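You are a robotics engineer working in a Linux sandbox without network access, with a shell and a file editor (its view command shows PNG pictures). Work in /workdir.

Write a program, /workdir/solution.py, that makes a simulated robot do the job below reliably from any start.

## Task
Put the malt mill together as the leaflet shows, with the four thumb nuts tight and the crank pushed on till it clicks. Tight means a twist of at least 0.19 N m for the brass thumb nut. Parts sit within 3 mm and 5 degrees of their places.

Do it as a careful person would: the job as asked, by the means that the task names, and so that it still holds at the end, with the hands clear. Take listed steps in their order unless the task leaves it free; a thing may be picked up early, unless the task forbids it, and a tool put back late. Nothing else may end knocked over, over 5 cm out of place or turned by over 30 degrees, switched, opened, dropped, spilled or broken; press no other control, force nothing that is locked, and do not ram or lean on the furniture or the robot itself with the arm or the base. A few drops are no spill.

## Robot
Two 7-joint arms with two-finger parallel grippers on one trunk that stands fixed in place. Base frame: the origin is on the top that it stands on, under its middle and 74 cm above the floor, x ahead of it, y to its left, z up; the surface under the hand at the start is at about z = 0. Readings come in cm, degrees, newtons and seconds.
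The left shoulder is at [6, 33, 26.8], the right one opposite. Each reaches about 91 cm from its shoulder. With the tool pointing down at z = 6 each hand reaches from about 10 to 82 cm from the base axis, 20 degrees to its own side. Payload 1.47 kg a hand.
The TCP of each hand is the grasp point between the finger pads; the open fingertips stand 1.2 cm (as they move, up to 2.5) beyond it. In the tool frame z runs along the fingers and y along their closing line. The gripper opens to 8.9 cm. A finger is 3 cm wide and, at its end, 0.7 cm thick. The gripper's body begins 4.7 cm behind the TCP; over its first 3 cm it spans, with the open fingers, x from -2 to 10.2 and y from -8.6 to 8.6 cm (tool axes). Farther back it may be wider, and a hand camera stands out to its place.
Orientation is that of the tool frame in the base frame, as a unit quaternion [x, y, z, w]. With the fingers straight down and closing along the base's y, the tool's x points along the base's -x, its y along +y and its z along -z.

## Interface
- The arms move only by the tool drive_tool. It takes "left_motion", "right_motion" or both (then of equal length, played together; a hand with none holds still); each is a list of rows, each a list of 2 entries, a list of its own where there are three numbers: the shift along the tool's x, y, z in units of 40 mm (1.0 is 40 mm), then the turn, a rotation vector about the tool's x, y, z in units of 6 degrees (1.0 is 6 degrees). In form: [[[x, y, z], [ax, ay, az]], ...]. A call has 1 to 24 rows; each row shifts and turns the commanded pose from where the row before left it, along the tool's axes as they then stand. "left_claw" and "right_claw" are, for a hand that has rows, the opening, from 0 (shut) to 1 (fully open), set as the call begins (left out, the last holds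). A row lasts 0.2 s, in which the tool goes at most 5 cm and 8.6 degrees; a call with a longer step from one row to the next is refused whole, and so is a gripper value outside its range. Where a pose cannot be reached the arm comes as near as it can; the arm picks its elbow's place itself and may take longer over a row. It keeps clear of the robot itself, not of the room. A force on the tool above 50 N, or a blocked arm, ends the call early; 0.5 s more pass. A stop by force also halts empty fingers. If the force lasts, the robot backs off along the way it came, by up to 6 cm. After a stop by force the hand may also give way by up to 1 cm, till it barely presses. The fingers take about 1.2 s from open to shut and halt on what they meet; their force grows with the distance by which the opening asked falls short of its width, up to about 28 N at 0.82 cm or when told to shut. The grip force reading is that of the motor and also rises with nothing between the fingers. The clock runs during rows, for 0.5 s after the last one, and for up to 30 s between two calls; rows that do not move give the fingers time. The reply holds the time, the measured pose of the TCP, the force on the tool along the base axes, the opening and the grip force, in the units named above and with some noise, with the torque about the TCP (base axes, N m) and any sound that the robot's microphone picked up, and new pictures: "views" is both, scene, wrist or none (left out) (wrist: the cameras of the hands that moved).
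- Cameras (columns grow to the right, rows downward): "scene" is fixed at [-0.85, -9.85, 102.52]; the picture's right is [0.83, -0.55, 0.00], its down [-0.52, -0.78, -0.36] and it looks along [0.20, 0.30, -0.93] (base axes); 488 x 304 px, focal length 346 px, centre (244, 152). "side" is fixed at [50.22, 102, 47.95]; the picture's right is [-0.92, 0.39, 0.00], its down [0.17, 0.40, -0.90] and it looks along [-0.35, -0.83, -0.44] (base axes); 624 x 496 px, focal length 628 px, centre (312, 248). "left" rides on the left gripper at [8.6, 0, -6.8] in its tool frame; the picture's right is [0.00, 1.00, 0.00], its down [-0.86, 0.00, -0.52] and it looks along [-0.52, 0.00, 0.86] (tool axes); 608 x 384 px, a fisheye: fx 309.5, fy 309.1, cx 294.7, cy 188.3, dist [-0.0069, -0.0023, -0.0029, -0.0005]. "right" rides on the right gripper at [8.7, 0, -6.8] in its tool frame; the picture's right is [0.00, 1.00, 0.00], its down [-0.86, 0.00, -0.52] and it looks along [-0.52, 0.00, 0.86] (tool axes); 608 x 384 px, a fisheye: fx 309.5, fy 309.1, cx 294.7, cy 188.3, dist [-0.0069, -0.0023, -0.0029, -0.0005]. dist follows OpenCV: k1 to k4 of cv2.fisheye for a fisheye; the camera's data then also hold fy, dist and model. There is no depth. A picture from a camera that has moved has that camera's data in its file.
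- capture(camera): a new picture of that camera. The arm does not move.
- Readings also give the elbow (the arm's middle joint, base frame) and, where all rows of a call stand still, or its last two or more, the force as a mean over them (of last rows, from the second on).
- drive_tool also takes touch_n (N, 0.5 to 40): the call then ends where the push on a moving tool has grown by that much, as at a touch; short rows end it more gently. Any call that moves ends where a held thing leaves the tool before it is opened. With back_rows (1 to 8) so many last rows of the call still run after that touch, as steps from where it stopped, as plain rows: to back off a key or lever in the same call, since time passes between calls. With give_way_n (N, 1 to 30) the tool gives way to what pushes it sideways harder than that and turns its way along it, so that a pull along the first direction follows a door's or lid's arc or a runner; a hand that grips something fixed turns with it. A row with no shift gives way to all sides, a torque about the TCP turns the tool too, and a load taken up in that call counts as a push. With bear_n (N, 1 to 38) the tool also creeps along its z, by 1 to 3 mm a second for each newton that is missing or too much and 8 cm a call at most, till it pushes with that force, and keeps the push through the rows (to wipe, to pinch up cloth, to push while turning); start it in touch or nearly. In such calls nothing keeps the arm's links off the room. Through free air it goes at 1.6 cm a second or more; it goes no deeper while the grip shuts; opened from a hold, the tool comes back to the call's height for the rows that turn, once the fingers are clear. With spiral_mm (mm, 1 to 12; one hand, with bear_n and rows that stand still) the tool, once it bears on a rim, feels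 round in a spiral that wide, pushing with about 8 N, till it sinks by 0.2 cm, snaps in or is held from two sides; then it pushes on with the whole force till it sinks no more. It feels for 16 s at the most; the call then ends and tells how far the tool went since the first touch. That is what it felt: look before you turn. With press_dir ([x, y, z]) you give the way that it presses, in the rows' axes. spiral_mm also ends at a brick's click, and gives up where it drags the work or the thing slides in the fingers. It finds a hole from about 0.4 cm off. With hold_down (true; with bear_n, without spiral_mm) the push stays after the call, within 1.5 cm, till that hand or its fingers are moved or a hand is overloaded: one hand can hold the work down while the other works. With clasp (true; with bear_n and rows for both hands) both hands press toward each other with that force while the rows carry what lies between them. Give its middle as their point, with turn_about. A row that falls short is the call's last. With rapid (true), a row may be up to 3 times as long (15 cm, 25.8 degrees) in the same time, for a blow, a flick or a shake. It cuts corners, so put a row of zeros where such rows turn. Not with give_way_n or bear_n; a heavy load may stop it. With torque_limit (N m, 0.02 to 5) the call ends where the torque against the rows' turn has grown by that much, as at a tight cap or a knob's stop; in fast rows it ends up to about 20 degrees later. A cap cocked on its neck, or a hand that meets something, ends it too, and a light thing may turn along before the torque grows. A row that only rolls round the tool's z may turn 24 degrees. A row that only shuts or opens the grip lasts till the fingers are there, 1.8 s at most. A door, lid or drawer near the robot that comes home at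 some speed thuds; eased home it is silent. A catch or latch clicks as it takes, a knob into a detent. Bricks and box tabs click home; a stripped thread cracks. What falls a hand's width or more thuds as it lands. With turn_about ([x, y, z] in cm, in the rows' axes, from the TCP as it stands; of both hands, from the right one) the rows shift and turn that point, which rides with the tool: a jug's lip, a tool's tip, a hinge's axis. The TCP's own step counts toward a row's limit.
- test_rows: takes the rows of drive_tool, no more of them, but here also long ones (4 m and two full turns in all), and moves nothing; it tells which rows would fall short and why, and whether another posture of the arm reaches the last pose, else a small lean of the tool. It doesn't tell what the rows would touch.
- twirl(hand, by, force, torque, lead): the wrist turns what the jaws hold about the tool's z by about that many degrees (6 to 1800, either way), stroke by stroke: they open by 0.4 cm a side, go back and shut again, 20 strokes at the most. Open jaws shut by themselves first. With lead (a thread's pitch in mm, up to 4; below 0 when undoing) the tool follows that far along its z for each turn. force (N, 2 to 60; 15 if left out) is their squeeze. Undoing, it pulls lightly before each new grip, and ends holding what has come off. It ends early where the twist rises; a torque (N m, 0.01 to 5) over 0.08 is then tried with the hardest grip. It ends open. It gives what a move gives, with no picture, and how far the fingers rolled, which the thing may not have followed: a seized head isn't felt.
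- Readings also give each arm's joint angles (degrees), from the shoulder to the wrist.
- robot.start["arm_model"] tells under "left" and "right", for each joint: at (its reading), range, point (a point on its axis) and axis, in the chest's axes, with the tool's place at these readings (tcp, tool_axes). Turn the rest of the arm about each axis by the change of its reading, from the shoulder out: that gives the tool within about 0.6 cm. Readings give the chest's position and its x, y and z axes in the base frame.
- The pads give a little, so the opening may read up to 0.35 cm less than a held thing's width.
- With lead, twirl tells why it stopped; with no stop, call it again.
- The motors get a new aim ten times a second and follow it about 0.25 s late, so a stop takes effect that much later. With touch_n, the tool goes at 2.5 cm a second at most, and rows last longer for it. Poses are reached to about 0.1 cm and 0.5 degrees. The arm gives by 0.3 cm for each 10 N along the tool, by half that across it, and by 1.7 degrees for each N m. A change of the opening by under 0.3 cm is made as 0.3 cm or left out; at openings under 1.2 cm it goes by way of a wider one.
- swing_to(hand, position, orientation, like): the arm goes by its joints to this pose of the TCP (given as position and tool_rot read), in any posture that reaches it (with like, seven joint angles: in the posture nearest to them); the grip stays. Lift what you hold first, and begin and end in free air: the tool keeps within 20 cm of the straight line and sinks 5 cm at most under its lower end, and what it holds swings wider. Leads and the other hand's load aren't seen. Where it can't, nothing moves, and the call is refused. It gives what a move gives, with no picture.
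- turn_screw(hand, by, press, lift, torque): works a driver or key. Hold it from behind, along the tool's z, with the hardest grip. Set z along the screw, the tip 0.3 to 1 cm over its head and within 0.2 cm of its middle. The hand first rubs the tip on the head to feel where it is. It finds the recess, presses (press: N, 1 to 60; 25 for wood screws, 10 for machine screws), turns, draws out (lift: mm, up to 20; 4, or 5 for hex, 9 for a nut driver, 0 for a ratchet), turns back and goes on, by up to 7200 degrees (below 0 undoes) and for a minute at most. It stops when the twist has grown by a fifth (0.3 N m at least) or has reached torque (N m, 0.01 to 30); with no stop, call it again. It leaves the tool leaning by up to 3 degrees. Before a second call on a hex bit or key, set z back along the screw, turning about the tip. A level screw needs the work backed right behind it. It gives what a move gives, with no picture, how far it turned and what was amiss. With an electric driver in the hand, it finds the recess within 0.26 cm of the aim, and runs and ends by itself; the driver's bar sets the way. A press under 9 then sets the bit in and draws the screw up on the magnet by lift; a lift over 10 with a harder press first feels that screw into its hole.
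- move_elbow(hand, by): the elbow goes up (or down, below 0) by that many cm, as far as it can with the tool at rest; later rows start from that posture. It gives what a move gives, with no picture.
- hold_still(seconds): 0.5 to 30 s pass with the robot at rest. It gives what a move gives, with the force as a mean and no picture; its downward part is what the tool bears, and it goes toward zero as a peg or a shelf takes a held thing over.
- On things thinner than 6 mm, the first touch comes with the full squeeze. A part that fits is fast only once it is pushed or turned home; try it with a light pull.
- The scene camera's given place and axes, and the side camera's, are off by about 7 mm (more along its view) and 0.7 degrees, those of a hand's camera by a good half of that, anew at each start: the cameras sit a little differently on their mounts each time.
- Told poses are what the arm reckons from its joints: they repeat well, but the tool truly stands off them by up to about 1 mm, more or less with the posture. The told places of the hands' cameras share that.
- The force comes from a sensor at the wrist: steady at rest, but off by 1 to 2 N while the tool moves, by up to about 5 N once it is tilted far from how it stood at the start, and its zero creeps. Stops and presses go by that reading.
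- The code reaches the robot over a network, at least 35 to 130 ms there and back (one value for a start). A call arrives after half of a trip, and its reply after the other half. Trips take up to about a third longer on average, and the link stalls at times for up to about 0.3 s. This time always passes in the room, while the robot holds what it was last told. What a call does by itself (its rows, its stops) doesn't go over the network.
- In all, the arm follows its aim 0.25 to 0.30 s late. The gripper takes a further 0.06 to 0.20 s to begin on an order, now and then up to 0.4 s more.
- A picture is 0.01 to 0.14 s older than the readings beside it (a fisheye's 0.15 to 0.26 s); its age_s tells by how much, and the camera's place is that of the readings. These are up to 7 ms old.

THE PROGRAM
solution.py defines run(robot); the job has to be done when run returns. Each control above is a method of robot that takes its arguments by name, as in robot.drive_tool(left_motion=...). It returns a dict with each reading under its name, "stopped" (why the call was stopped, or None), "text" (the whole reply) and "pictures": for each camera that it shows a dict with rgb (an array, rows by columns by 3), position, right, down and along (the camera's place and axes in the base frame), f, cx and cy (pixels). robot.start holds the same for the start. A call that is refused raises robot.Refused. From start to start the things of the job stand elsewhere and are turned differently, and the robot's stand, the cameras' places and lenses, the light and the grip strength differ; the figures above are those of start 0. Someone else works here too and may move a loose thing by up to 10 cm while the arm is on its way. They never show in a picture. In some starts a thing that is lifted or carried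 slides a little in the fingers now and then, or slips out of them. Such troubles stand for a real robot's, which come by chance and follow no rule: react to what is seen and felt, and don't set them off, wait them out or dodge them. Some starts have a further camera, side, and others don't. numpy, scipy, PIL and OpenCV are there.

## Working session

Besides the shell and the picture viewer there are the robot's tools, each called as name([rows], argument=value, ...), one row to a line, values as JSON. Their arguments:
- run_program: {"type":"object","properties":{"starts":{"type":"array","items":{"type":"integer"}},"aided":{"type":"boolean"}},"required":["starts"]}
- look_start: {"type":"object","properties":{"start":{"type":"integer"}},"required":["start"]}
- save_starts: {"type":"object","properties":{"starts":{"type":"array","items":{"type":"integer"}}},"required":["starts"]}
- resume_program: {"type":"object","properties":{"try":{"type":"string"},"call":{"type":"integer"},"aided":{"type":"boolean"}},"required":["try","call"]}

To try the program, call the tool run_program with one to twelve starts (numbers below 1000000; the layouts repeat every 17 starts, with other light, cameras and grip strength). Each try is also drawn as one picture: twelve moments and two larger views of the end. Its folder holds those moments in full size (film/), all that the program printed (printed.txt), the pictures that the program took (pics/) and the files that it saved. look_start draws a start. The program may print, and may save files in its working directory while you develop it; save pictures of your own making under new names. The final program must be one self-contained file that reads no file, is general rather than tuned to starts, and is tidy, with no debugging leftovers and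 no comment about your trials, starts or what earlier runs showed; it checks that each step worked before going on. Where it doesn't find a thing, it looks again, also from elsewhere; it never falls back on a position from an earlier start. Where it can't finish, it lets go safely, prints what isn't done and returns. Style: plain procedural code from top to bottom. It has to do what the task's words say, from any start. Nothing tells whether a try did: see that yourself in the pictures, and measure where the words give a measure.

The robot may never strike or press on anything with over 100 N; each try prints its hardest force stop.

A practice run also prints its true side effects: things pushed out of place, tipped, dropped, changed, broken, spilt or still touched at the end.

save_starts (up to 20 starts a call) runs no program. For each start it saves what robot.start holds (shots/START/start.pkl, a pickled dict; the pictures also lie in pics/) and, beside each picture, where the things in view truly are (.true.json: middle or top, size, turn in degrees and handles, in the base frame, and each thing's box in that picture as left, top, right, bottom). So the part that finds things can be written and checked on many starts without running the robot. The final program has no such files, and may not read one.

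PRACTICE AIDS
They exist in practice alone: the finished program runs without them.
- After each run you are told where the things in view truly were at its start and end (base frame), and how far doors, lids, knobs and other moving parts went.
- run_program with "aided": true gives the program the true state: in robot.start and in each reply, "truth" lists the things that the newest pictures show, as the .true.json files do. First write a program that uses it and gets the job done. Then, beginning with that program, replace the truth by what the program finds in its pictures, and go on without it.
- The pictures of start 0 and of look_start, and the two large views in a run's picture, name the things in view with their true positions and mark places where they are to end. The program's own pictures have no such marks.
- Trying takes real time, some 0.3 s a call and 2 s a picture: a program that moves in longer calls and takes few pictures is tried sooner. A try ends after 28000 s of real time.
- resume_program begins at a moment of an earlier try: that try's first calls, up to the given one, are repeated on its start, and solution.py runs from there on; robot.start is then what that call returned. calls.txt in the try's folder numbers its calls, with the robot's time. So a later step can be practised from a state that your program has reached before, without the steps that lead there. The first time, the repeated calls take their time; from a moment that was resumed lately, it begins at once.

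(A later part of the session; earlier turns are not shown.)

```bash
cd /workdir && cat src/c_arm.py src/d_motion.py
```

```text
# ---------------------------------------------------------------- the arms

SHOULDER = {'left': np.array([6, 33, 26.8]), 'right': np.array([6, -33, 26.8])}
JOINT_SIGN = {'left': np.array([-1.0, 1, -1, 1, -1, 1, -1]), 'right': np.ones(7)}
JOINT_OFFSET = np.array([[0, 0, 0], [0, 0, 0], [0, 0, 0], [5.25, 0, 29.3], [-7.75, 0, 34.25], [0, 0, 0], [-7.6, 0, 0]])
JOINT_LOW = np.array([-175.0, -116, -175, -3, -175, -95, -175])
JOINT_HIGH = np.array([175.0, 118, 175, 181, 175, 178, 175])
TOOL_LENGTH = 24.68
FULL_GAP = 8.88
PARK = {'left': np.array([-135.0, -10, 60, 105, 8, 85, 0]), 'right': np.array([15.0, -15, 0, 115, 0, 80, 0])}

# Balls that cover the right arm (the left one is its mirror image): link, x, y, z, radius.
ARM_BALLS = np.array(
    [[0, 0, 0, z, 4.9] for z in (-24, -20.5, -17, -13.5, -10, -6)]
    + [[0, 0, -0.5, 0, 5.4], [1, 0, 3.5, 0, 5.2], [1, 0, 7.5, 0, 5.5], [1, 0, 7.5, 5.5, 5.2], [1, 0, 7.5, 11, 5.4],
       [1, 0, 3.5, 11, 5], [1, 0, 0, 11, 5], [1, 0, 0, 16, 4.8], [2, 0.5, 0, 21, 4.8], [2, 3, 0, 26, 4.8],
       [2, 5.25, 0.5, 29.3, 5], [3, 0, -4, 0, 4.8], [3, 0, -7, 0, 5], [3, -4, -7, 4.5, 4.6], [3, -7.75, -7, 9, 5],
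       [3, -7.75, -3, 9, 4.6], [3, -7.75, 0, 9, 4.8], [3, -7.75, 0, 14, 4.6], [3, -7.75, 0, 19, 4.4],
       [4, 0, -3, -12, 3.8], [4, 0, -6.5, -7, 3.5], [4, 0, -6, 0, 4.4], [5, 0, -2, 0, 4], [5, 0, 2.5, 0, 4.4],
       [5, -4, 1, 0, 4.2], [5, -7.6, 0, -1, 4.6], [5, -7.6, 0, 3.5, 4.2]])
TRUNK = slice(0, 14)
WRIST = slice(25, None)


def forward(hand, q):
    """The origins and axes of the seven links and of the tool, for one posture or many."""
    q = np.asarray(q, float) * JOINT_SIGN[hand]
    R = np.broadcast_to(np.eye(3), q.shape[:-1] + (3, 3))
    p = np.broadcast_to(SHOULDER[hand], q.shape[:-1] + (3,))
    origins, axes = [], []
    for joint in range(7):
        p = p + R @ JOINT_OFFSET[joint]
        R = R @ rot(2 - joint % 2, q[..., joint])
        origins.append(p)
        axes.append(R)
    return np.stack(origins + [p + R[..., 2] * TOOL_LENGTH], -2), np.stack(axes + [R @ rot(2, 180)], -3)


def tool_at(hand, q):
    origins, axes = forward(hand, q)
    return pose(origins[7], axes[7])


def joint_room(q):
    return np.minimum(q - JOINT_LOW, JOINT_HIGH - q).min(-1)


def inverse(hand, T):
    """Postures with an unflipped wrist that reach a tool pose, in closed form for a sweep of wrist rolls."""
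    q7 = np.arange(-165.0, 166, 2)
    R6 = T[:3, :3] @ rot(2, 180 - q7)
    wrist = T[:3, 3] - R6 @ (JOINT_OFFSET[6] + (0, 0, TOOL_LENGTH)) - SHOULDER[hand]
    upper, fore = JOINT_OFFSET[3], JOINT_OFFSET[4]
    cosine = (norm(wrist) ** 2 - upper @ upper - fore @ fore) / (2 * norm(upper) * norm(fore))
    q4 = np.degrees(np.arctan2(upper[0], upper[2]) - np.arctan2(fore[0], fore[2]) + np.arccos(cosine.clip(-1, 1)))
    in_4, in_6 = rot(1, -q4) @ upper + fore, np.einsum('nji,nj->ni', R6, wrist)
    sine = -in_6[:, 1] / in_4[:, 0]
    real = (abs(cosine) < 0.97) & (abs(sine) < 1)
    q7, R6, q4, in_4, in_6, sine = [np.concatenate([v[real]] * 2) for v in (q7, R6, q4, in_4, in_6, sine)]
    q5 = np.arcsin(sine)
    q5[real.sum():] = np.pi - q5[real.sum():]
    q6 = np.degrees(np.arctan2(in_4[:, 0] * np.cos(q5), in_4[:, 2]) - np.arctan2(in_6[:, 0], in_6[:, 2]))
    q5 = np.degrees(q5)
    R3 = R6 @ rot(1, -q6) @ rot(2, -q5) @ rot(1, -q4)
    shoulder = np.degrees([np.arctan2(R3[:, 1, 2], R3[:, 0, 2]), np.arccos(R3[:, 2, 2].clip(-1, 1)),
                           np.arctan2(R3[:, 2, 1], -R3[:, 2, 0])])
    Q = np.stack([*shoulder, q4, q5, q6, q7], -1)
    Q = wrap(np.concatenate([Q, Q * (1, -1, 1, 1, 1, 1, 1) + (180, 0, 180, 0, 0, 0, 0)]) * JOINT_SIGN[hand])
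    return Q[(joint_room(Q) > 6) & (abs(Q[:, 4]) < 100) & (Q[:, 5] > -20)]


def follow(hand, q, goal):
    """The postures that the arm passes through on a straight move, or None if it cannot make it."""
    start = tool_at(hand, q)
    length, angle = apart(start, goal)
    count = int(max(length, angle / 4)) + 1
    path = [np.array(q, float)]
    for share in np.arange(1, count + 1) / count:
        aim, q = between(start, goal, share), path[-1]
        for _ in range(2):
            origins, axes = forward(hand, q)
            spin = axes[np.arange(7), :, 2 - np.arange(7) % 2] * JOINT_SIGN[hand][:, None]
            J = np.c_[np.cross(spin, origins[7] - origins[:7]) / 100, spin].T
            error = np.r_[(aim[:3, 3] - origins[7]) / 100, Rotation.from_matrix(aim[:3, :3] @ axes[7].T).as_rotvec()]
            q = q + np.degrees(J.T @ np.linalg.solve(J @ J.T + 1e-5 * np.eye(6), error))
        if joint_room(q) < min(3, joint_room(path[0])) or abs(q - path[-1]).max() > 12:
            return None
        path.append(q)
    return np.array(path) if apart(tool_at(hand, path[-1]), goal)[0] < 0.2 else None


def fingertip(gap):
    """How far the fingertips stand beyond the TCP."""
    return np.sqrt(5.5 ** 2 - (gap / 2 - 0.9) ** 2) - 3.0


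def gripper_balls(gap):
    """Balls (x, y, z, radius) that cover the gripper, in the tool frame."""
    g, tip = gap / 2, fingertip(gap)
    finger = ([[x, g + 0.35, tip - 0.35, 0.35] for x in (-1.2, -0.4, 0.4, 1.2)]
              + [[x, g + 0.62, tip - back, 0.62] for x in (-0.9, 0, 0.9) for back in (1.6, 2.6, 3.6)]
              + [[x, g + 0.9, tip - 4.7, 1.0] for x in (-0.6, 0.6)]
              + [[0, g + 2.5, tip - 5.9, 0.9], [0, g + 3.9, tip - 7.1, 0.9]])
    flank = [[-1.1, 4.2, -5.8, 1.2], [1.9, 4.2, -5.8, 1.2], [0.3, 2.8, -7.3, 2.8], [0.3, 2.8, -10, 3], [0, 1.8, -13, 3.7],
             [-4.3, 1.2, -10.2, 2.3], [0, 3.9, -16.5, 1.3]]
    side = np.array(finger + flank)
    return np.concatenate([side, side * (1, -1, 1, 1),
                           [[0.3, 0, -7.3, 2.8], [0, 0, -17, 4.0], [8.9, 0, -8.4, 2.1], [5.5, 0, -11.2, 1.2]]])


def robot_balls(hand, Q, tool_balls):
    """The centres (posture, ball, xyz) and the radii of the balls of an arm and its tool."""
    origins, axes = forward(hand, np.atleast_2d(Q))
    link = np.r_[ARM_BALLS[:, 0].astype(int), np.full(len(tool_balls), 7)]
    balls = np.concatenate([ARM_BALLS[:, 1:] * (1, JOINT_SIGN[hand][0], 1, 1), tool_balls])
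    return origins[:, link] + np.einsum('nbij,bj->nbi', axes[:, link], balls[:, :3]), balls[:, 3]


def ball_gap(a, radii_a, b, radii_b):
    """The least gap between two sets of balls, for each posture."""
    square = (a * a).sum(-1)[..., None] + (b * b).sum(-1)[..., None, :] - 2 * a @ np.swapaxes(b, -1, -2)
    return (np.sqrt(np.maximum(square, 0)) - radii_a[:, None] - radii_b).min((-1, -2))


# ---------------------------------------------------------------- readings and free space

def call(job, control, **arguments):
    """Use one of the robot's controls and keep its readings."""
    reply = getattr(job['robot'], control)(**arguments)
    if 'left_position' in reply:
        job['now'] = reply
    return reply


def tool(job, hand):
    now = job['now']
    return pose(now[hand + '_position'], Rotation.from_quat(now[hand + '_tool_rot']).as_matrix())


def joints(job, hand):
    return np.array(job['now'][hand + '_joint angles'])


def gap_of(job, hand):
    return job['now'][hand + '_finger_gap']


def force_on(job, hand):
    return np.array(job['now'][hand + '_contact_force'])


def pose_of(part):
    return part['on']['pose'] @ part['seat'] if part.get('on') else part['pose']


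def solids_of(part):
    return moved(pose_of(part), SHAPES[part['kind']]['solids'])


def obstacles(job, but=()):
    """The solids of the room and of all parts that lie in a known place."""
    return np.concatenate([job['room']] + [solids_of(part) for part in job['parts']
                                           if not part.get('hand') and not part.get('lost') and not any(part is other for other in but)])


def held_by(job, hand):
    return next((part for part in job['parts'] if part.get('hand') == hand), None)


def load_balls(kind, in_hand):
    balls = SHAPES[kind]['balls']
    return np.c_[carry(in_hand, balls[:, :3]), balls[:, 3]]


def tool_balls(job, hand):
    """The balls of a gripper as it stands and of what it holds."""
    balls, part = gripper_balls(gap_of(job, hand)), held_by(job, hand)
    return np.concatenate([balls, load_balls(part['kind'], part['in hand'])]) if part else balls


def room_around(solids, centres, radii):
    """The least distance of balls from the solids and the table, for each posture."""
    distance = np.minimum(distance_to(solids, centres).min(-1), centres[..., 2] + 0.3)
    return (distance - radii).min(-1)


def arm_room(job, hand, Q, balls, other_q=None):
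    """How far an arm's links keep from the room, and the arm with its tool from the robot's own guard zone."""
    other = OTHER[hand]
    centres, radii = robot_balls(hand, Q, balls)
    others, other_radii = robot_balls(other, joints(job, other) if other_q is None else other_q, tool_balls(job, other))
    links = slice(6, len(ARM_BALLS))
    return np.min([room_around(obstacles(job), centres[:, links], radii[links]),
                   ball_gap(centres[:, 6:], radii[6:], others, other_radii) - 1.3,
                   ball_gap(centres[:, WRIST], radii[WRIST], centres[:, TRUNK], radii[TRUNK]) - 1.3], 0)


def awkwardness(hand, Q):
    """A cost that prefers a high elbow, a straight wrist and joints far from their limits."""
    origins, _ = forward(hand, Q)
    return (0.5 * (56 - origins[:, 3, 2]) + 0.03 * abs(Q[:, 4]) + 0.05 * np.maximum(abs(Q[:, 2]) - 80, 0)
            + 0.4 * np.maximum(25 - joint_room(Q), 0) + 0.3 * np.maximum(50 - Q[:, 3], 0) + 0.2 * np.maximum(15 - abs(Q[:, 5]), 0))


def best_posture(job, hand, poses, balls, other_q=None, need=1.0):
    """The posture at the first pose from which the arm passes best through the others, and its cost."""
    Q = inverse(hand, poses[0])
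    if not len(Q):
        return None, np.inf
    room = arm_room(job, hand, Q, balls, other_q)
    cost = awkwardness(hand, Q) + 0.015 * abs(Q - joints(job, hand)).sum(1) + 2 * np.maximum(4 - room, 0)
    cost[room < need] = np.inf
    for _ in range(6):
        k = np.argmin(cost)
        if np.isinf(cost[k]):
            break
        path = Q[k][None]
        for goal in poses[1:]:
            leg = follow(hand, path[-1], goal)
            if leg is None:
                break
            path = np.concatenate([path, leg[1:]])
        else:
            least = arm_room(job, hand, path, balls, other_q).min()
            if least >= need:
                return Q[k], cost[k] + awkwardness(hand, path[-1:])[0] + 2 * max(4 - least, 0)
        cost[abs(Q - Q[k]).max(1) < 25] = np.inf
    return None, np.inf


# ---------------------------------------------------------------- moving

def find_path(job, hand, goal, margin):
    """Postures between which the arm can swing to the goal and keep this margin from everything, or None."""
    start, balls, solids = joints(job, hand), tool_balls(job, hand), obstacles(job)
    ends = np.array([start, goal])

    def rooms(Q):
        centres, radii = robot_balls(hand, Q, balls)
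        return np.array([room_around(solids, centres[:, len(ARM_BALLS):], radii[len(ARM_BALLS):]), arm_room(job, hand, Q, balls)])

    at_ends = rooms(ends)
    at_ends = at_ends - 0.25 * abs(at_ends) - 0.05

    def free(a, b):
        Q = np.linspace(a, b, int(abs(b - a).max() / 2) + 2)
        need = (at_ends[:, None] + 0.05 * norm(Q[:, None] - ends)).min(-1).clip(None, [[max(margin, 1.5)], [margin]])
        return all((rooms(Q[some]) >= need[:, some]).all() for some in (slice(1, None, 6), slice(None)))

    if free(start, goal):
        return [goal]
    for rise in (6, 12, 20):
        lifted = [follow(hand, q, shift(z=rise) @ tool_at(hand, q)) for q in ends]
        a, b = [q if path is None else path[-1] for q, path in zip(ends, lifted)]
        for path in ([start, a, goal], [start, b, goal], [start, a, b, goal]):
            if all(free(*leg) for leg in zip(path, path[1:])):
                return path[1:]
    trees, random = [[[start]], [[goal]]], np.random.default_rng(int(job['now']['t']))
    for attempt in range(int(1200 / margin)):
        sample = start + (goal - start) * random.random(7) + random.normal(0, 15 + attempt * margin / 15, 7)
        if joint_room(sample) < 10 or tool_at(hand, sample)[2, 2] > -0.3:
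            continue
        grown = []
        for tree in trees:
            branch = min(tree, key=lambda path: norm(path[-1] - sample))
            for q in (sample, branch[-1] + 25 * unit(sample - branch[-1])):
                if joint_room(q) > 5 and free(branch[-1], q):
                    tree.append(branch + [q])
                    grown += [tree[-1]] if q is sample else []
                    break
        if len(grown) == 2:
            rest, path = grown[0] + grown[1][-2::-1], []
            while len(rest) > 1:
                rest = rest[next(k for k in range(len(rest) - 1, 0, -1) if k == 1 or free(rest[0], rest[k])):]
                path.append(rest[0])
            return path
    return None


def swing(job, hand, start, goal):
    """Go straight through joint space. Where the robot will not do that in one swing, go in halves, and glide the shortest."""
    track = forward(hand, np.linspace(start, goal, 12))[0][:, 7]
    bulge, sag = norm(track - np.linspace(track[0], track[-1], 12)).max(), track[[0, -1], 2].min() - track[:, 2].min()
    T = tool_at(hand, goal)
    if bulge < 12 and sag < 1.5:
        try:
            return not call(job, 'swing_to', hand=hand, position=T[:3, 3].tolist(), like=goal.tolist(),
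                            orientation=Rotation.from_matrix(T[:3, :3]).as_quat().tolist())['stopped']
        except job['robot'].Refused:
            if abs(goal - start).max() < 20:
                return follow(hand, joints(job, hand), T) is not None and glide(job, hand, T)
    return swing(job, hand, start, (start + goal) / 2) and swing(job, hand, (start + goal) / 2, goal)


def travel(job, hand, goal):
    path = find_path(job, hand, goal, 3.0) or find_path(job, hand, goal, 1.8) or find_path(job, hand, goal, 0.8)
    if not path:
        raise Stuck(f'no free way for the {hand} arm')
    for q in path:
        if not swing(job, hand, joints(job, hand), q):
            raise Stuck(f'the {hand} arm was stopped on its way')


def motion(hand, rows):
    """Rows of (shift in cm, turn in degrees) along the tool's axes, as the robot takes them."""
    return {hand + '_motion': [[(v[:3] / 4).tolist(), (v[3:] / 6).tolist()] for v in rows]}


def drive(job, hand, rows, **options):
    return call(job, 'drive_tool', **motion(hand, rows), **options)


def rows_to(job, hand, goal, step):
    start = tool(job, hand)
    length, angle = apart(start, goal)
    count = int(max(length / step, angle / 6)) + 1
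    poses = [between(start, goal, k / count) for k in range(count + 1)]
    return [untwist(inv(a) @ b) for a, b in zip(poses, poses[1:])]


def can_reach(job, hand, goal):
    return 'fall short' not in call(job, 'test_rows', **motion(hand, rows_to(job, hand, goal, 2.0)[:24]))['text']


def glide(job, hand, goal, step=2.0, **options):
    """Move the tool along a straight line; tells whether it got there without being stopped."""
    rows = rows_to(job, hand, goal, step)
    for k in range(0, len(rows), 24):
        reply = drive(job, hand, rows[k:k + 24], **options)
        if reply['stopped'] or 'out of reach' in reply['text']:
            return False
    return True


def set_gap(job, hand, gap):
    drive(job, hand, [np.zeros(6)], **{hand + '_claw': float(np.clip(gap / FULL_GAP, 0, 1))})
    return gap_of(job, hand)


def park(job, hand):
    if abs(joints(job, hand) - PARK[hand]).max() > 12:
        travel(job, hand, PARK[hand])


def tool_room(solids, poses, balls):
    """The least distance of a tool from the solids and the table at these poses."""
    return room_around(solids, np.array([carry(T, balls[:, :3]) for T in poses]), balls[:, 3]).min()


def go_to_any(job, hand, choices):
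    """Swing the tool to the handiest of several (pose, penalty) choices in free air."""
    balls, solids = tool_balls(job, hand), obstacles(job)
    reachable = [(*best_posture(job, hand, [T], balls), penalty) for T, penalty in choices if tool_room(solids, [T], balls) > 2]
    reachable = [choice for choice in reachable if choice[0] is not None]
    if not reachable:
        raise Stuck(f'out of reach of the {hand} arm')
    travel(job, hand, min(reachable, key=lambda choice: choice[1] + choice[2])[0])
```

```bash
cd /workdir && cat src/g_handle.py
```

```text
# ---------------------------------------------------------------- taking and carrying

WIDTH = {'frame': 1.6, 'block': 1.6, 'bar': 1.6, 'idler': 3.0, 'drive': 3.0, 'nut': 2.6, 'hopper': 0.3, 'crank': 2.4}
WIDTH.update({kind: way_up[3] for kind, way_up in FALLEN.items()})
OPENING, HOVER = 1.1, 7.0
FAIR_MATCH = 0.4
CRANKS = ('crank', 'overturned crank')
HALF_TURNS = [turn(2, 0), turn(2, 180)]
ALL_TURNS = [turn(2, yaw) for yaw in range(0, 360, 30)]


def grip(kind, point, yaw, pitch=0):
    """The tool pose, in a part's frame, that has the middle of the fingertips at this point."""
    return shift(*point) @ turn(2, yaw) @ DOWN @ turn(1, pitch) @ shift(z=-fingertip(WIDTH[kind]))


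def lookalikes(kind):
    """The turns after which a lying part looks the same, each with a penalty."""
    if kind in ROLLERS:
        return [(S @ turn(0, lean), abs(lean) / 2) for S in HALF_TURNS[:1 + (kind == 'idler')] for lean in (0, -14, 14)]
    turns = ALL_TURNS if kind in ('nut', 'overturned nut') else HALF_TURNS if kind in ('block', 'bar', 'hopper') else HALF_TURNS[:1]
    return [(S, 0) for S in turns]


def fingertip_height(kind, T):
    """The height of the lowest corner of the fingertips at a tool pose."""
    return carry(T, [(x, 0, fingertip(WIDTH[kind])) for x in both(1.5)])[:, 2].min()


def slanted_grips(kind):
    """The grips on a fallen part at every slant, moved along the fingertips' edge until they clear the mat."""
    name, tilt, spot, width, _ = FALLEN[kind]
    spots = np.unique([carry(tilt @ S, spot).round(3) for S in HALF_TURNS], axis=0)
    grips = []
    for point, yaw, pitch in itertools.product(spots[spots[:, 2] > spots[:, 2].max() - 1], (0, 180), range(-75, 76, 15)):
        hold = grip(kind, point, yaw, pitch) @ shift(z=0.25)
        aside = max(0.3 - SHAPES[kind]['rest'] - fingertip_height(kind, hold), 0) / (hold[2, 0] + 1e-9)
        hold = hold @ shift(x=aside)
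        if abs(aside) < 1.3 and distance_to(SHAPES[kind]['solids'], carry(hold, gripper_balls(width + OPENING)[:, :3])).min() > 0.45:
            grips.append((hold, abs(pitch) / 8))
    return grips


def grips_of(kind, upright=False):
    """The (grip, penalty) choices for a part. Small parts in tight places are taken aslant or off the middle."""
    slants = [(pitch, 0.45 + 1.4 * abs(np.sin(np.radians(pitch)))) for pitch in (0, -15, 15, -30, 30, -45, 45)]
    if kind == 'nut':
        return [(grip(kind, (0, 0, min(z, 1.0)), 0, pitch), abs(pitch) / 4) for pitch, z in slants[:1 if upright else 5]]
    if kind in ('block', 'bar'):
        return [(grip(kind, (0, y, z), 90, pitch), abs(pitch) / 3 + 3 * abs(y))
                for pitch, z in slants[:7 if kind == 'block' else 5] for y in (0, -2.5, 2.5, -4.5, 4.5)[:3 if upright else 5]]
    if kind in CRANKS:
        handle = CRANK_THROW if kind == 'crank' else -CRANK_THROW
        return [(grip(kind, (6.5, handle, -0.55), yaw, pitch), 0) for yaw, pitch in ((180, -15), (0, 25))]
    if kind in FALLEN:
        return slanted_grips(kind)
    points, yaws = {'frame': ([(PLATE_X * side, 0, PLATE_TOP - 3.6) for side in SIDES], (90, 270)),
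                    'idler': ([(0, 0, -0.9)], [0]), 'drive': ([(0, 0, -0.7)], (0, 180)),
                    'hopper': ([(0, 6.3, 8.55)], (0, 180))}[kind]
    return [(grip(kind, point, yaw), 0) for point in points for yaw in yaws]


def plan_move(job, part, grips, ways, limit=60, direct=False):
    """The best hand, grip and way to take a part and bring it to a place, or None. Grips that were tried before cost more.

    A way lists the part's poses from free air to its place. The arm swings to its beginning, or glides there if direct."""
    kind, solids = part['kind'], obstacles(job, [part])
    fingers, best, arrivals = gripper_balls(WIDTH[kind] + OPENING), {'cost': limit}, {}
    choices = [(penalty + extra, hold, part['pose'] @ S) for hold, penalty in grips for S, extra in lookalikes(kind)]
    for penalty, hold, lying in sorted(choices, key=lambda choice: choice[0]):
        approach = [lying @ hold @ shift(z=-back) for back in np.linspace(HOVER, 0, 5)]
        room = tool_room(solids, approach, fingers)
        open_ways = ways(lying, hold) if room > 0.2 and penalty < best['cost'] else []
        for hand in HANDS if open_ways else ():
            tries = sum(hand == used and (np.array(apart(T, approach[-1])) < (1.5, 10)).all() for used, T in part['tried grips'])
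            burden, parked = penalty + 10 * max(1 - room, 0) + 8 * tries, PARK[OTHER[hand]]
            posture, cost = best_posture(job, hand, [approach[0], approach[-1]], fingers, parked)
            for way in open_ways if burden + cost < best['cost'] else ():
                poses = [T @ hold for T in way]
                if direct:
                    posture, cost = best_posture(job, hand, [approach[0], approach[-1]] + poses, fingers, parked)
                    goal, effort = None, 0 if tool_room(solids, poses, fingers) > 0.2 else np.inf
                else:
                    key = (hand, np.round(poses[-1], 2).tobytes())
                    if key not in arrivals:
                        free = tool_room(solids, poses[:1], fingers) > 0.5 and tool_room(solids, poses, fingers) > 0.05
                        arrivals[key] = best_posture(job, hand, poses, fingers, parked) if free else (None, np.inf)
                    goal, effort = arrivals[key]
                if burden + cost + effort < best['cost']:
                    best = {'cost': burden + cost + effort, 'hand': hand, 'grip': hold, 'lying': lying, 'from': posture, 'way': way, 'to': goal}
    return best if 'hand' in best else None


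def level(part, T):
    """The pose in which a part rests on the mat below T."""
    return shift(*T[:2, 3], SHAPES[part['kind']]['rest']) @ turn(2, yaw_of(T))


def is_gripped(job, hand, part):
    width = WIDTH[part['kind']]
    return abs(gap_of(job, hand) - width) < min(0.45, 0.6 * width)


def check_grip(job, part):
    if not is_gripped(job, part['hand'], part):
        raise Stuck(f"the {part['kind']} has slipped out of the fingers")


def lose(part):
    """Note that a part has to be looked for."""
    part.update(kind=part['name'], hand=None, lost=True)


def take(job, part, plan):
    """Bring the open fingers round a part, guided by two pictures, and grip it."""
    hand, kind, views = plan['hand'], part['kind'], []
    part['tried grips'].append((hand, plan['lying'] @ plan['grip']))
    park(job, OTHER[hand])
    set_gap(job, hand, WIDTH[kind] + OPENING)
    travel(job, hand, plan['from'])
    part['pose'] = plan['lying']
    for back in (2.5, 0):
        views.append(look(job, hand))
        refine(job, views, [(part, DROPPED if kind in FALLEN else LYING)])
        if match(job, views[-1], part)[0] < FAIR_MATCH:
            lose(part)
            raise Stuck(f'the {kind} is not where it was')
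        T = part['pose'] @ plan['grip']
        if (back and not can_reach(job, hand, T)) or not glide(job, hand, T @ shift(z=-back), step=0.5, touch_n=6):
            raise Stuck(f'the fingers cannot get round the {kind}')
    set_gap(job, hand, 0)
    if not is_gripped(job, hand, part):
        lose(part)
        raise Stuck(f'the {kind} is not between the fingers')
    part.update({'hand': hand, 'in hand': inv(plan['grip']), 'taken from': plan['from']})


def bring(job, part, T, **options):
    """Glide a held part to a pose; tells whether it got there."""
    arrived = glide(job, part['hand'], T @ inv(part['in hand']), **options)
    check_grip(job, part)
    return arrived


def held_pose(job, part):
    return tool(job, part['hand']) @ part['in hand']


def lift_and_carry(job, part, posture):
    bring(job, part, tool(job, part['hand']) @ shift(z=-HOVER) @ part['in hand'])
    travel(job, part['hand'], posture)


def let_go(job, part):
    """Open the fingers and draw them back."""
    hand = part['hand']
    part.update(pose=held_pose(job, part), hand=None)
    set_gap(job, hand, WIDTH[part['kind']] + OPENING)
    glide(job, hand, tool(job, hand) @ shift(z=-HOVER))


def set_down(job, part, T):
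    """Lower a held part to where it is to lie, and let go."""
    bring(job, part, T, step=0.4, touch_n=15)
    let_go(job, part)
    part['pose'] = T


# ---------------------------------------------------------------- making room

def footprint(kind):
    """Points on the outline of a part, seen from above."""
    edges = SHAPES[kind]['edges']
    corners = np.concatenate([edges[:, :2] + edges[:, 6:] * d for d in ((1, 0), (0, 1))])
    corners = corners[ConvexHull(corners).vertices]
    return np.concatenate([np.linspace(a, b, int(norm(b - a)) + 2) for a, b in zip(corners, np.roll(corners, 1, 0))]) @ np.eye(2, 3)


def is_tall(kind):
    return bool(SHAPES[kind]['edges'][:, 2].max() + SHAPES[kind]['rest'] > 5)


def spacing(kind, poses, other_kind, other_pose):
    """The gap, seen from above, between a part at each of the poses and another part."""
    sides = ConvexHull(footprint(other_kind)[:, :2]).equations
    relative = inv(other_pose) @ poses
    points = np.concatenate([footprint(kind) * share for share in (1, 0.7, 0.4, 0.1)])
    seen = np.einsum('nij,pj->npi', relative[:, :2, :3], points) + relative[:, None, :2, 3]
    return (seen @ sides[:, :2].T + sides[:, 2]).max(-1).min(-1)


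def places(xs, ys, yaws, z=0.0):
    return np.array([shift(x, y, z) @ turn(2, yaw) for x in xs for y in ys for yaw in yaws])


def lying_parts(job, but):
    return [part for part in job['parts'] if part is not but and not (part.get('hand') or part.get('on') or part.get('lost'))]


def free_places(job, part, kind, ease, shun=None):
    """New places on the mat, nearest first, for a part that lies as this kind. ease scales the room that is left round it."""
    here = part['pose']
    poses = places(np.arange(16, 47, 1.5), np.arange(-34, job['mat end'] - 3, 1.5), yaw_of(here) + np.arange(0, 360, 45), SHAPES[kind]['rest'])
    centres, yaws = poses[:, :2, 3], np.degrees(np.arctan2(poses[:, 1, 0], poses[:, 0, 0]))

    def change_from(T):
        return norm(centres - T[:2, 3]) + abs(wrap(yaws - yaw_of(T))) / 15 * (kind != 'nut')

    good = (norm(centres - SHOULDER['left'][:2]) > 23) & (norm(centres - SHOULDER['right'][:2]) > 27)
    good &= np.any([(norm(centres - shoulder[:2]) < 64) & (norm(here[:3, 3] - shoulder) < 82) for shoulder in SHOULDER.values()], 0)
    good &= (poses[:, 1, :3] @ footprint(kind).T).max(1) + centres[:, 1] < job['mat end'] + (2 if kind == 'hopper' else -3)
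    others = [(other['kind'], other['pose'], other is shun) for other in lying_parts(job, part)] + [('frame', job['work place'], False)]
    others += [('hopper', job['work place'] @ shift(15, -SEAT_Y), False)] * is_tall(kind)
    for other_kind, T, shunned in others:
        need = 6 if is_tall(kind) or is_tall(other_kind) else 3.5
        good[good] = spacing(kind, poses[good], other_kind, T) > need * (ease + 0.6 * shunned)
    for T in part['tried places'] + [here] * (kind == part['kind']):
        good &= change_from(T) > 5
    chosen = []
    while good.any() and len(chosen) < 8:
        chosen.append(poses[good][(change_from(here) + norm(centres - here[:2, 3]))[good].argmin()])
        good &= change_from(chosen[-1]) > 5
    return chosen


def low_way(job, part, lying, goal):
    """The lowest level way on which a part can be carried to a place, turning on its second half."""
    solids, balls = obstacles(job, [part]), SHAPES[part['kind']]['balls']
    change = untwist(goal @ inv(part['pose']))[5]
    for rise in (1.2, 3, 5):
        way = [pose(lying[:3, 3] + (goal - part['pose'])[:3, 3] * min(2 * share, 1) + (0, 0, rise), rot(2, change * max(1.5 * share - 0.5, 0)) @ lying[:3, :3])
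               for share in np.linspace(0, 1, 13)]
        if tool_room(solids, way, balls) > 0.6:
            return [way + [shift(z=-rise) @ way[-1]]]
    return []


def plan_relocation(job, part, goals, limit=60):
    """A plan to set a part down at one of the goals, carried low if it can be."""
    grips = grips_of(part['kind'])
    for goal in goals:
        plan = plan_move(job, part, grips, lambda lying, _: low_way(job, part, lying, goal), limit, direct=True)
        if not plan and part['kind'] != 'frame':
            plan = plan_move(job, part, grips, lambda lying, _: [[shift(z=z) @ goal @ inv(part['pose']) @ lying for z in (6, 0)]], limit)
        if plan:
            return plan
    return None


def plan_turning(job, part):
    """A plan to lay a fallen part down one step nearer to upright, or None."""
    kind = part['kind']
    name, tilt, _, _, following = FALLEN[kind]
    turns = [(FALLEN[following][1] if following in FALLEN else np.eye(4)) @ S @ inv(tilt) for S in HALF_TURNS[:1 + (name != 'nut')]]
    goals = [T @ change for T in free_places(job, part, following, 1.5) or free_places(job, part, following, 1) for change in turns]

    def ways(_, hold):
        falls = [max(0.2 - fingertip_height(kind, goal @ hold), 0) for goal in goals]
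        return [[shift(z=fall + z) @ goal for z in (5, 0)] for goal, fall in zip(goals, falls) if fall < 1.3 and (goal @ hold)[2, 2] < -0.2]

    return plan_move(job, part, grips_of(kind), ways, 90)


def relocate(job, part, plan):
    """Carry out a plan that ends on the mat, and see how the part lies there."""
    turned = abs(plan['way'][-1][2, 2] - plan['lying'][2, 2]) > 0.2
    take(job, part, plan)
    if plan['to'] is not None:
        lift_and_carry(job, part, plan['to'])
    for T in plan['way'][:-1]:
        if not bring(job, part, T):
            raise Stuck(f"the {part['kind']} was stopped on its way")
    set_down(job, part, plan['way'][-1])
    if not turned:
        view = look(job, plan['hand'])
        refine(job, [view], [(part, LYING)], blurs=(6, 4, 3, 1.8, 1.1))
    if turned or match(job, view, part)[0] < FAIR_MATCH:
        lose(part)
        seek(job)


def can_take(job, part):
    return bool(plan_move(job, part, grips_of(part['kind']), lambda lying, _: [[lying]], 45, direct=True))


def hemmed_in(job, T):
    """The loose parts that the mill would stand on, or that could not be taken beside it, if it were built at T."""
    mill = np.concatenate([SHAPES['frame']['solids'], [box(both(7.3), both(6.2), (PLATE_TOP, STUD_TOP)), box((-9, SHAFT_END), both(2.1), both(0.5, AXIS_Z))]])
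    later = dict(job, room=np.concatenate([job['room'], moved(T, mill)]), parts=[part for part in job['parts'] if part['kind'] in FIXTURES])
    gaps = [(part, spacing('frame', T[None], part['kind'], part['pose'])[0]) for part in lying_parts(job, job['frame'])
            if part['kind'] not in FIXTURES + ROLLERS]
    return [part for part, gap in gaps if gap < 1.2 or (gap < 9 and not can_take(later, part))]


def choose_work_place(job):
    """Where the mill is easy to build: in reach of both arms, with room for the tools and the fewest parts in the way."""
    frame, column = job['frame'], SHOULDER['left'][:2]
    poses = np.concatenate([places(np.arange(24, 36), np.arange(8, 27), range(-90, -41, 6)), [frame['pose']]])
    yaws = np.degrees(np.arctan2(poses[:, 1, 0], poses[:, 0, 0]))
    off = np.c_[poses[:, :2, 3] - (29, 15), wrap(yaws + 60) / 5]
    cost = norm(off) + 5 * np.maximum(abs(off) - (6, 12, 7), 0).sum(1)
    cost[-1] -= 10
    for x, y, room in [(x, y, 20.5) for x in both(PLATE_X) for y in both(STUD_Y)] + [(0, -23, 16)]:
        cost += 12 * np.maximum(room - norm((poses @ (x, y, 0, 1))[:, :2] - column), 0)
    for part in lying_parts(job, frame):
        gap = spacing('frame', poses, part['kind'], part['pose'])
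        if part['kind'] == 'leaflet':
            cost += 20 * np.maximum(8 - distance_to(solids_of(part), (poses @ (22, 6, 16, 1))[:, :3])[:, 0], 0)
        cost += 30 * np.maximum(2.5 - gap, 0) if part['kind'] in FIXTURES + ROLLERS else 6 * (gap < 1.2) + np.clip(4.5 - gap, 0, 3)
    stuck = [part for part in lying_parts(job, frame) if part['kind'] not in FIXTURES and not can_take(job, part)]
    rated = []
    while len(rated) < 30 and cost.min() < min(rated, default=[np.inf])[0]:
        k = cost.argmin()
        rated.append((cost[k] + sum(8 + 50 * any(part is other for other in stuck) for part in hemmed_in(job, poses[k])), k))
        cost[norm(off - off[k]) < 1.6] = np.inf
    return poses[min(rated)[1]]


def clear_away(job, part, shun=None, depth=2):
    """Move a part to a free place or, if it cannot be taken, first one of its neighbours."""
    for ease in (1, 0.4):
        plan = plan_relocation(job, part, free_places(job, part, part['kind'], ease, shun))
        if plan:
            part['tried places'].append(part['pose'])
            return relocate(job, part, plan)
    movable = [other for other in lying_parts(job, part) if other['kind'] not in FIXTURES + ROLLERS + ('frame',) and other is not shun]
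    gaps = [spacing(part['kind'], part['pose'][None], other['kind'], other['pose'])[0] - 4 * is_tall(other['kind']) for other in movable]
    if not depth or min(gaps, default=9) > 3:
        raise Stuck(f"the {part['kind']} cannot be taken where it lies")
    clear_away(job, movable[np.argmin(gaps)], part, depth - 1)


def plan_fitting(job, name, ways):
    """A part of this name and a plan to bring it along one of the ways; first it is set upright or freed if need be."""
    for _ in range(8):
        loose = sorted([part for part in lying_parts(job, None) if part['name'] == name], key=lambda part: part['kind'] in FALLEN)
        if not loose:
            raise Stuck(f'no {name} is in sight')
        ready = [part for part in loose if part['kind'] in (name, *CRANKS)]
        plans = [(part, plan_move(job, part, grips_of(part['kind'], upright=True), lambda *_: ways, 80)) for part in ready]
        if any(plan for _, plan in plans):
            return min([choice for choice in plans if choice[1]], key=lambda choice: choice[1]['cost'])
        turning = not ready and plan_turning(job, loose[0])
        if turning:
            relocate(job, loose[0], turning)
        else:
            clear_away(job, loose[0])
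    raise Stuck(f'no {name} can be brought to the mill')


def set_up_frame(job):
    """Stand the frame on the work place, with its label towards the robot."""
    frame = job['frame']
    goal = job['work place'] = choose_work_place(job)
    for _ in range(8):
        in_the_way = hemmed_in(job, goal)
        if in_the_way:
            clear_away(job, in_the_way[0])
        elif (np.array(apart(frame['pose'], goal)) < (1, 4)).all():
            return
        else:
            plan = plan_relocation(job, frame, [goal], 99)
            if not plan:
                raise Stuck('the frame cannot be moved')
            relocate(job, frame, plan)
    raise Stuck('the work place cannot be cleared')
```

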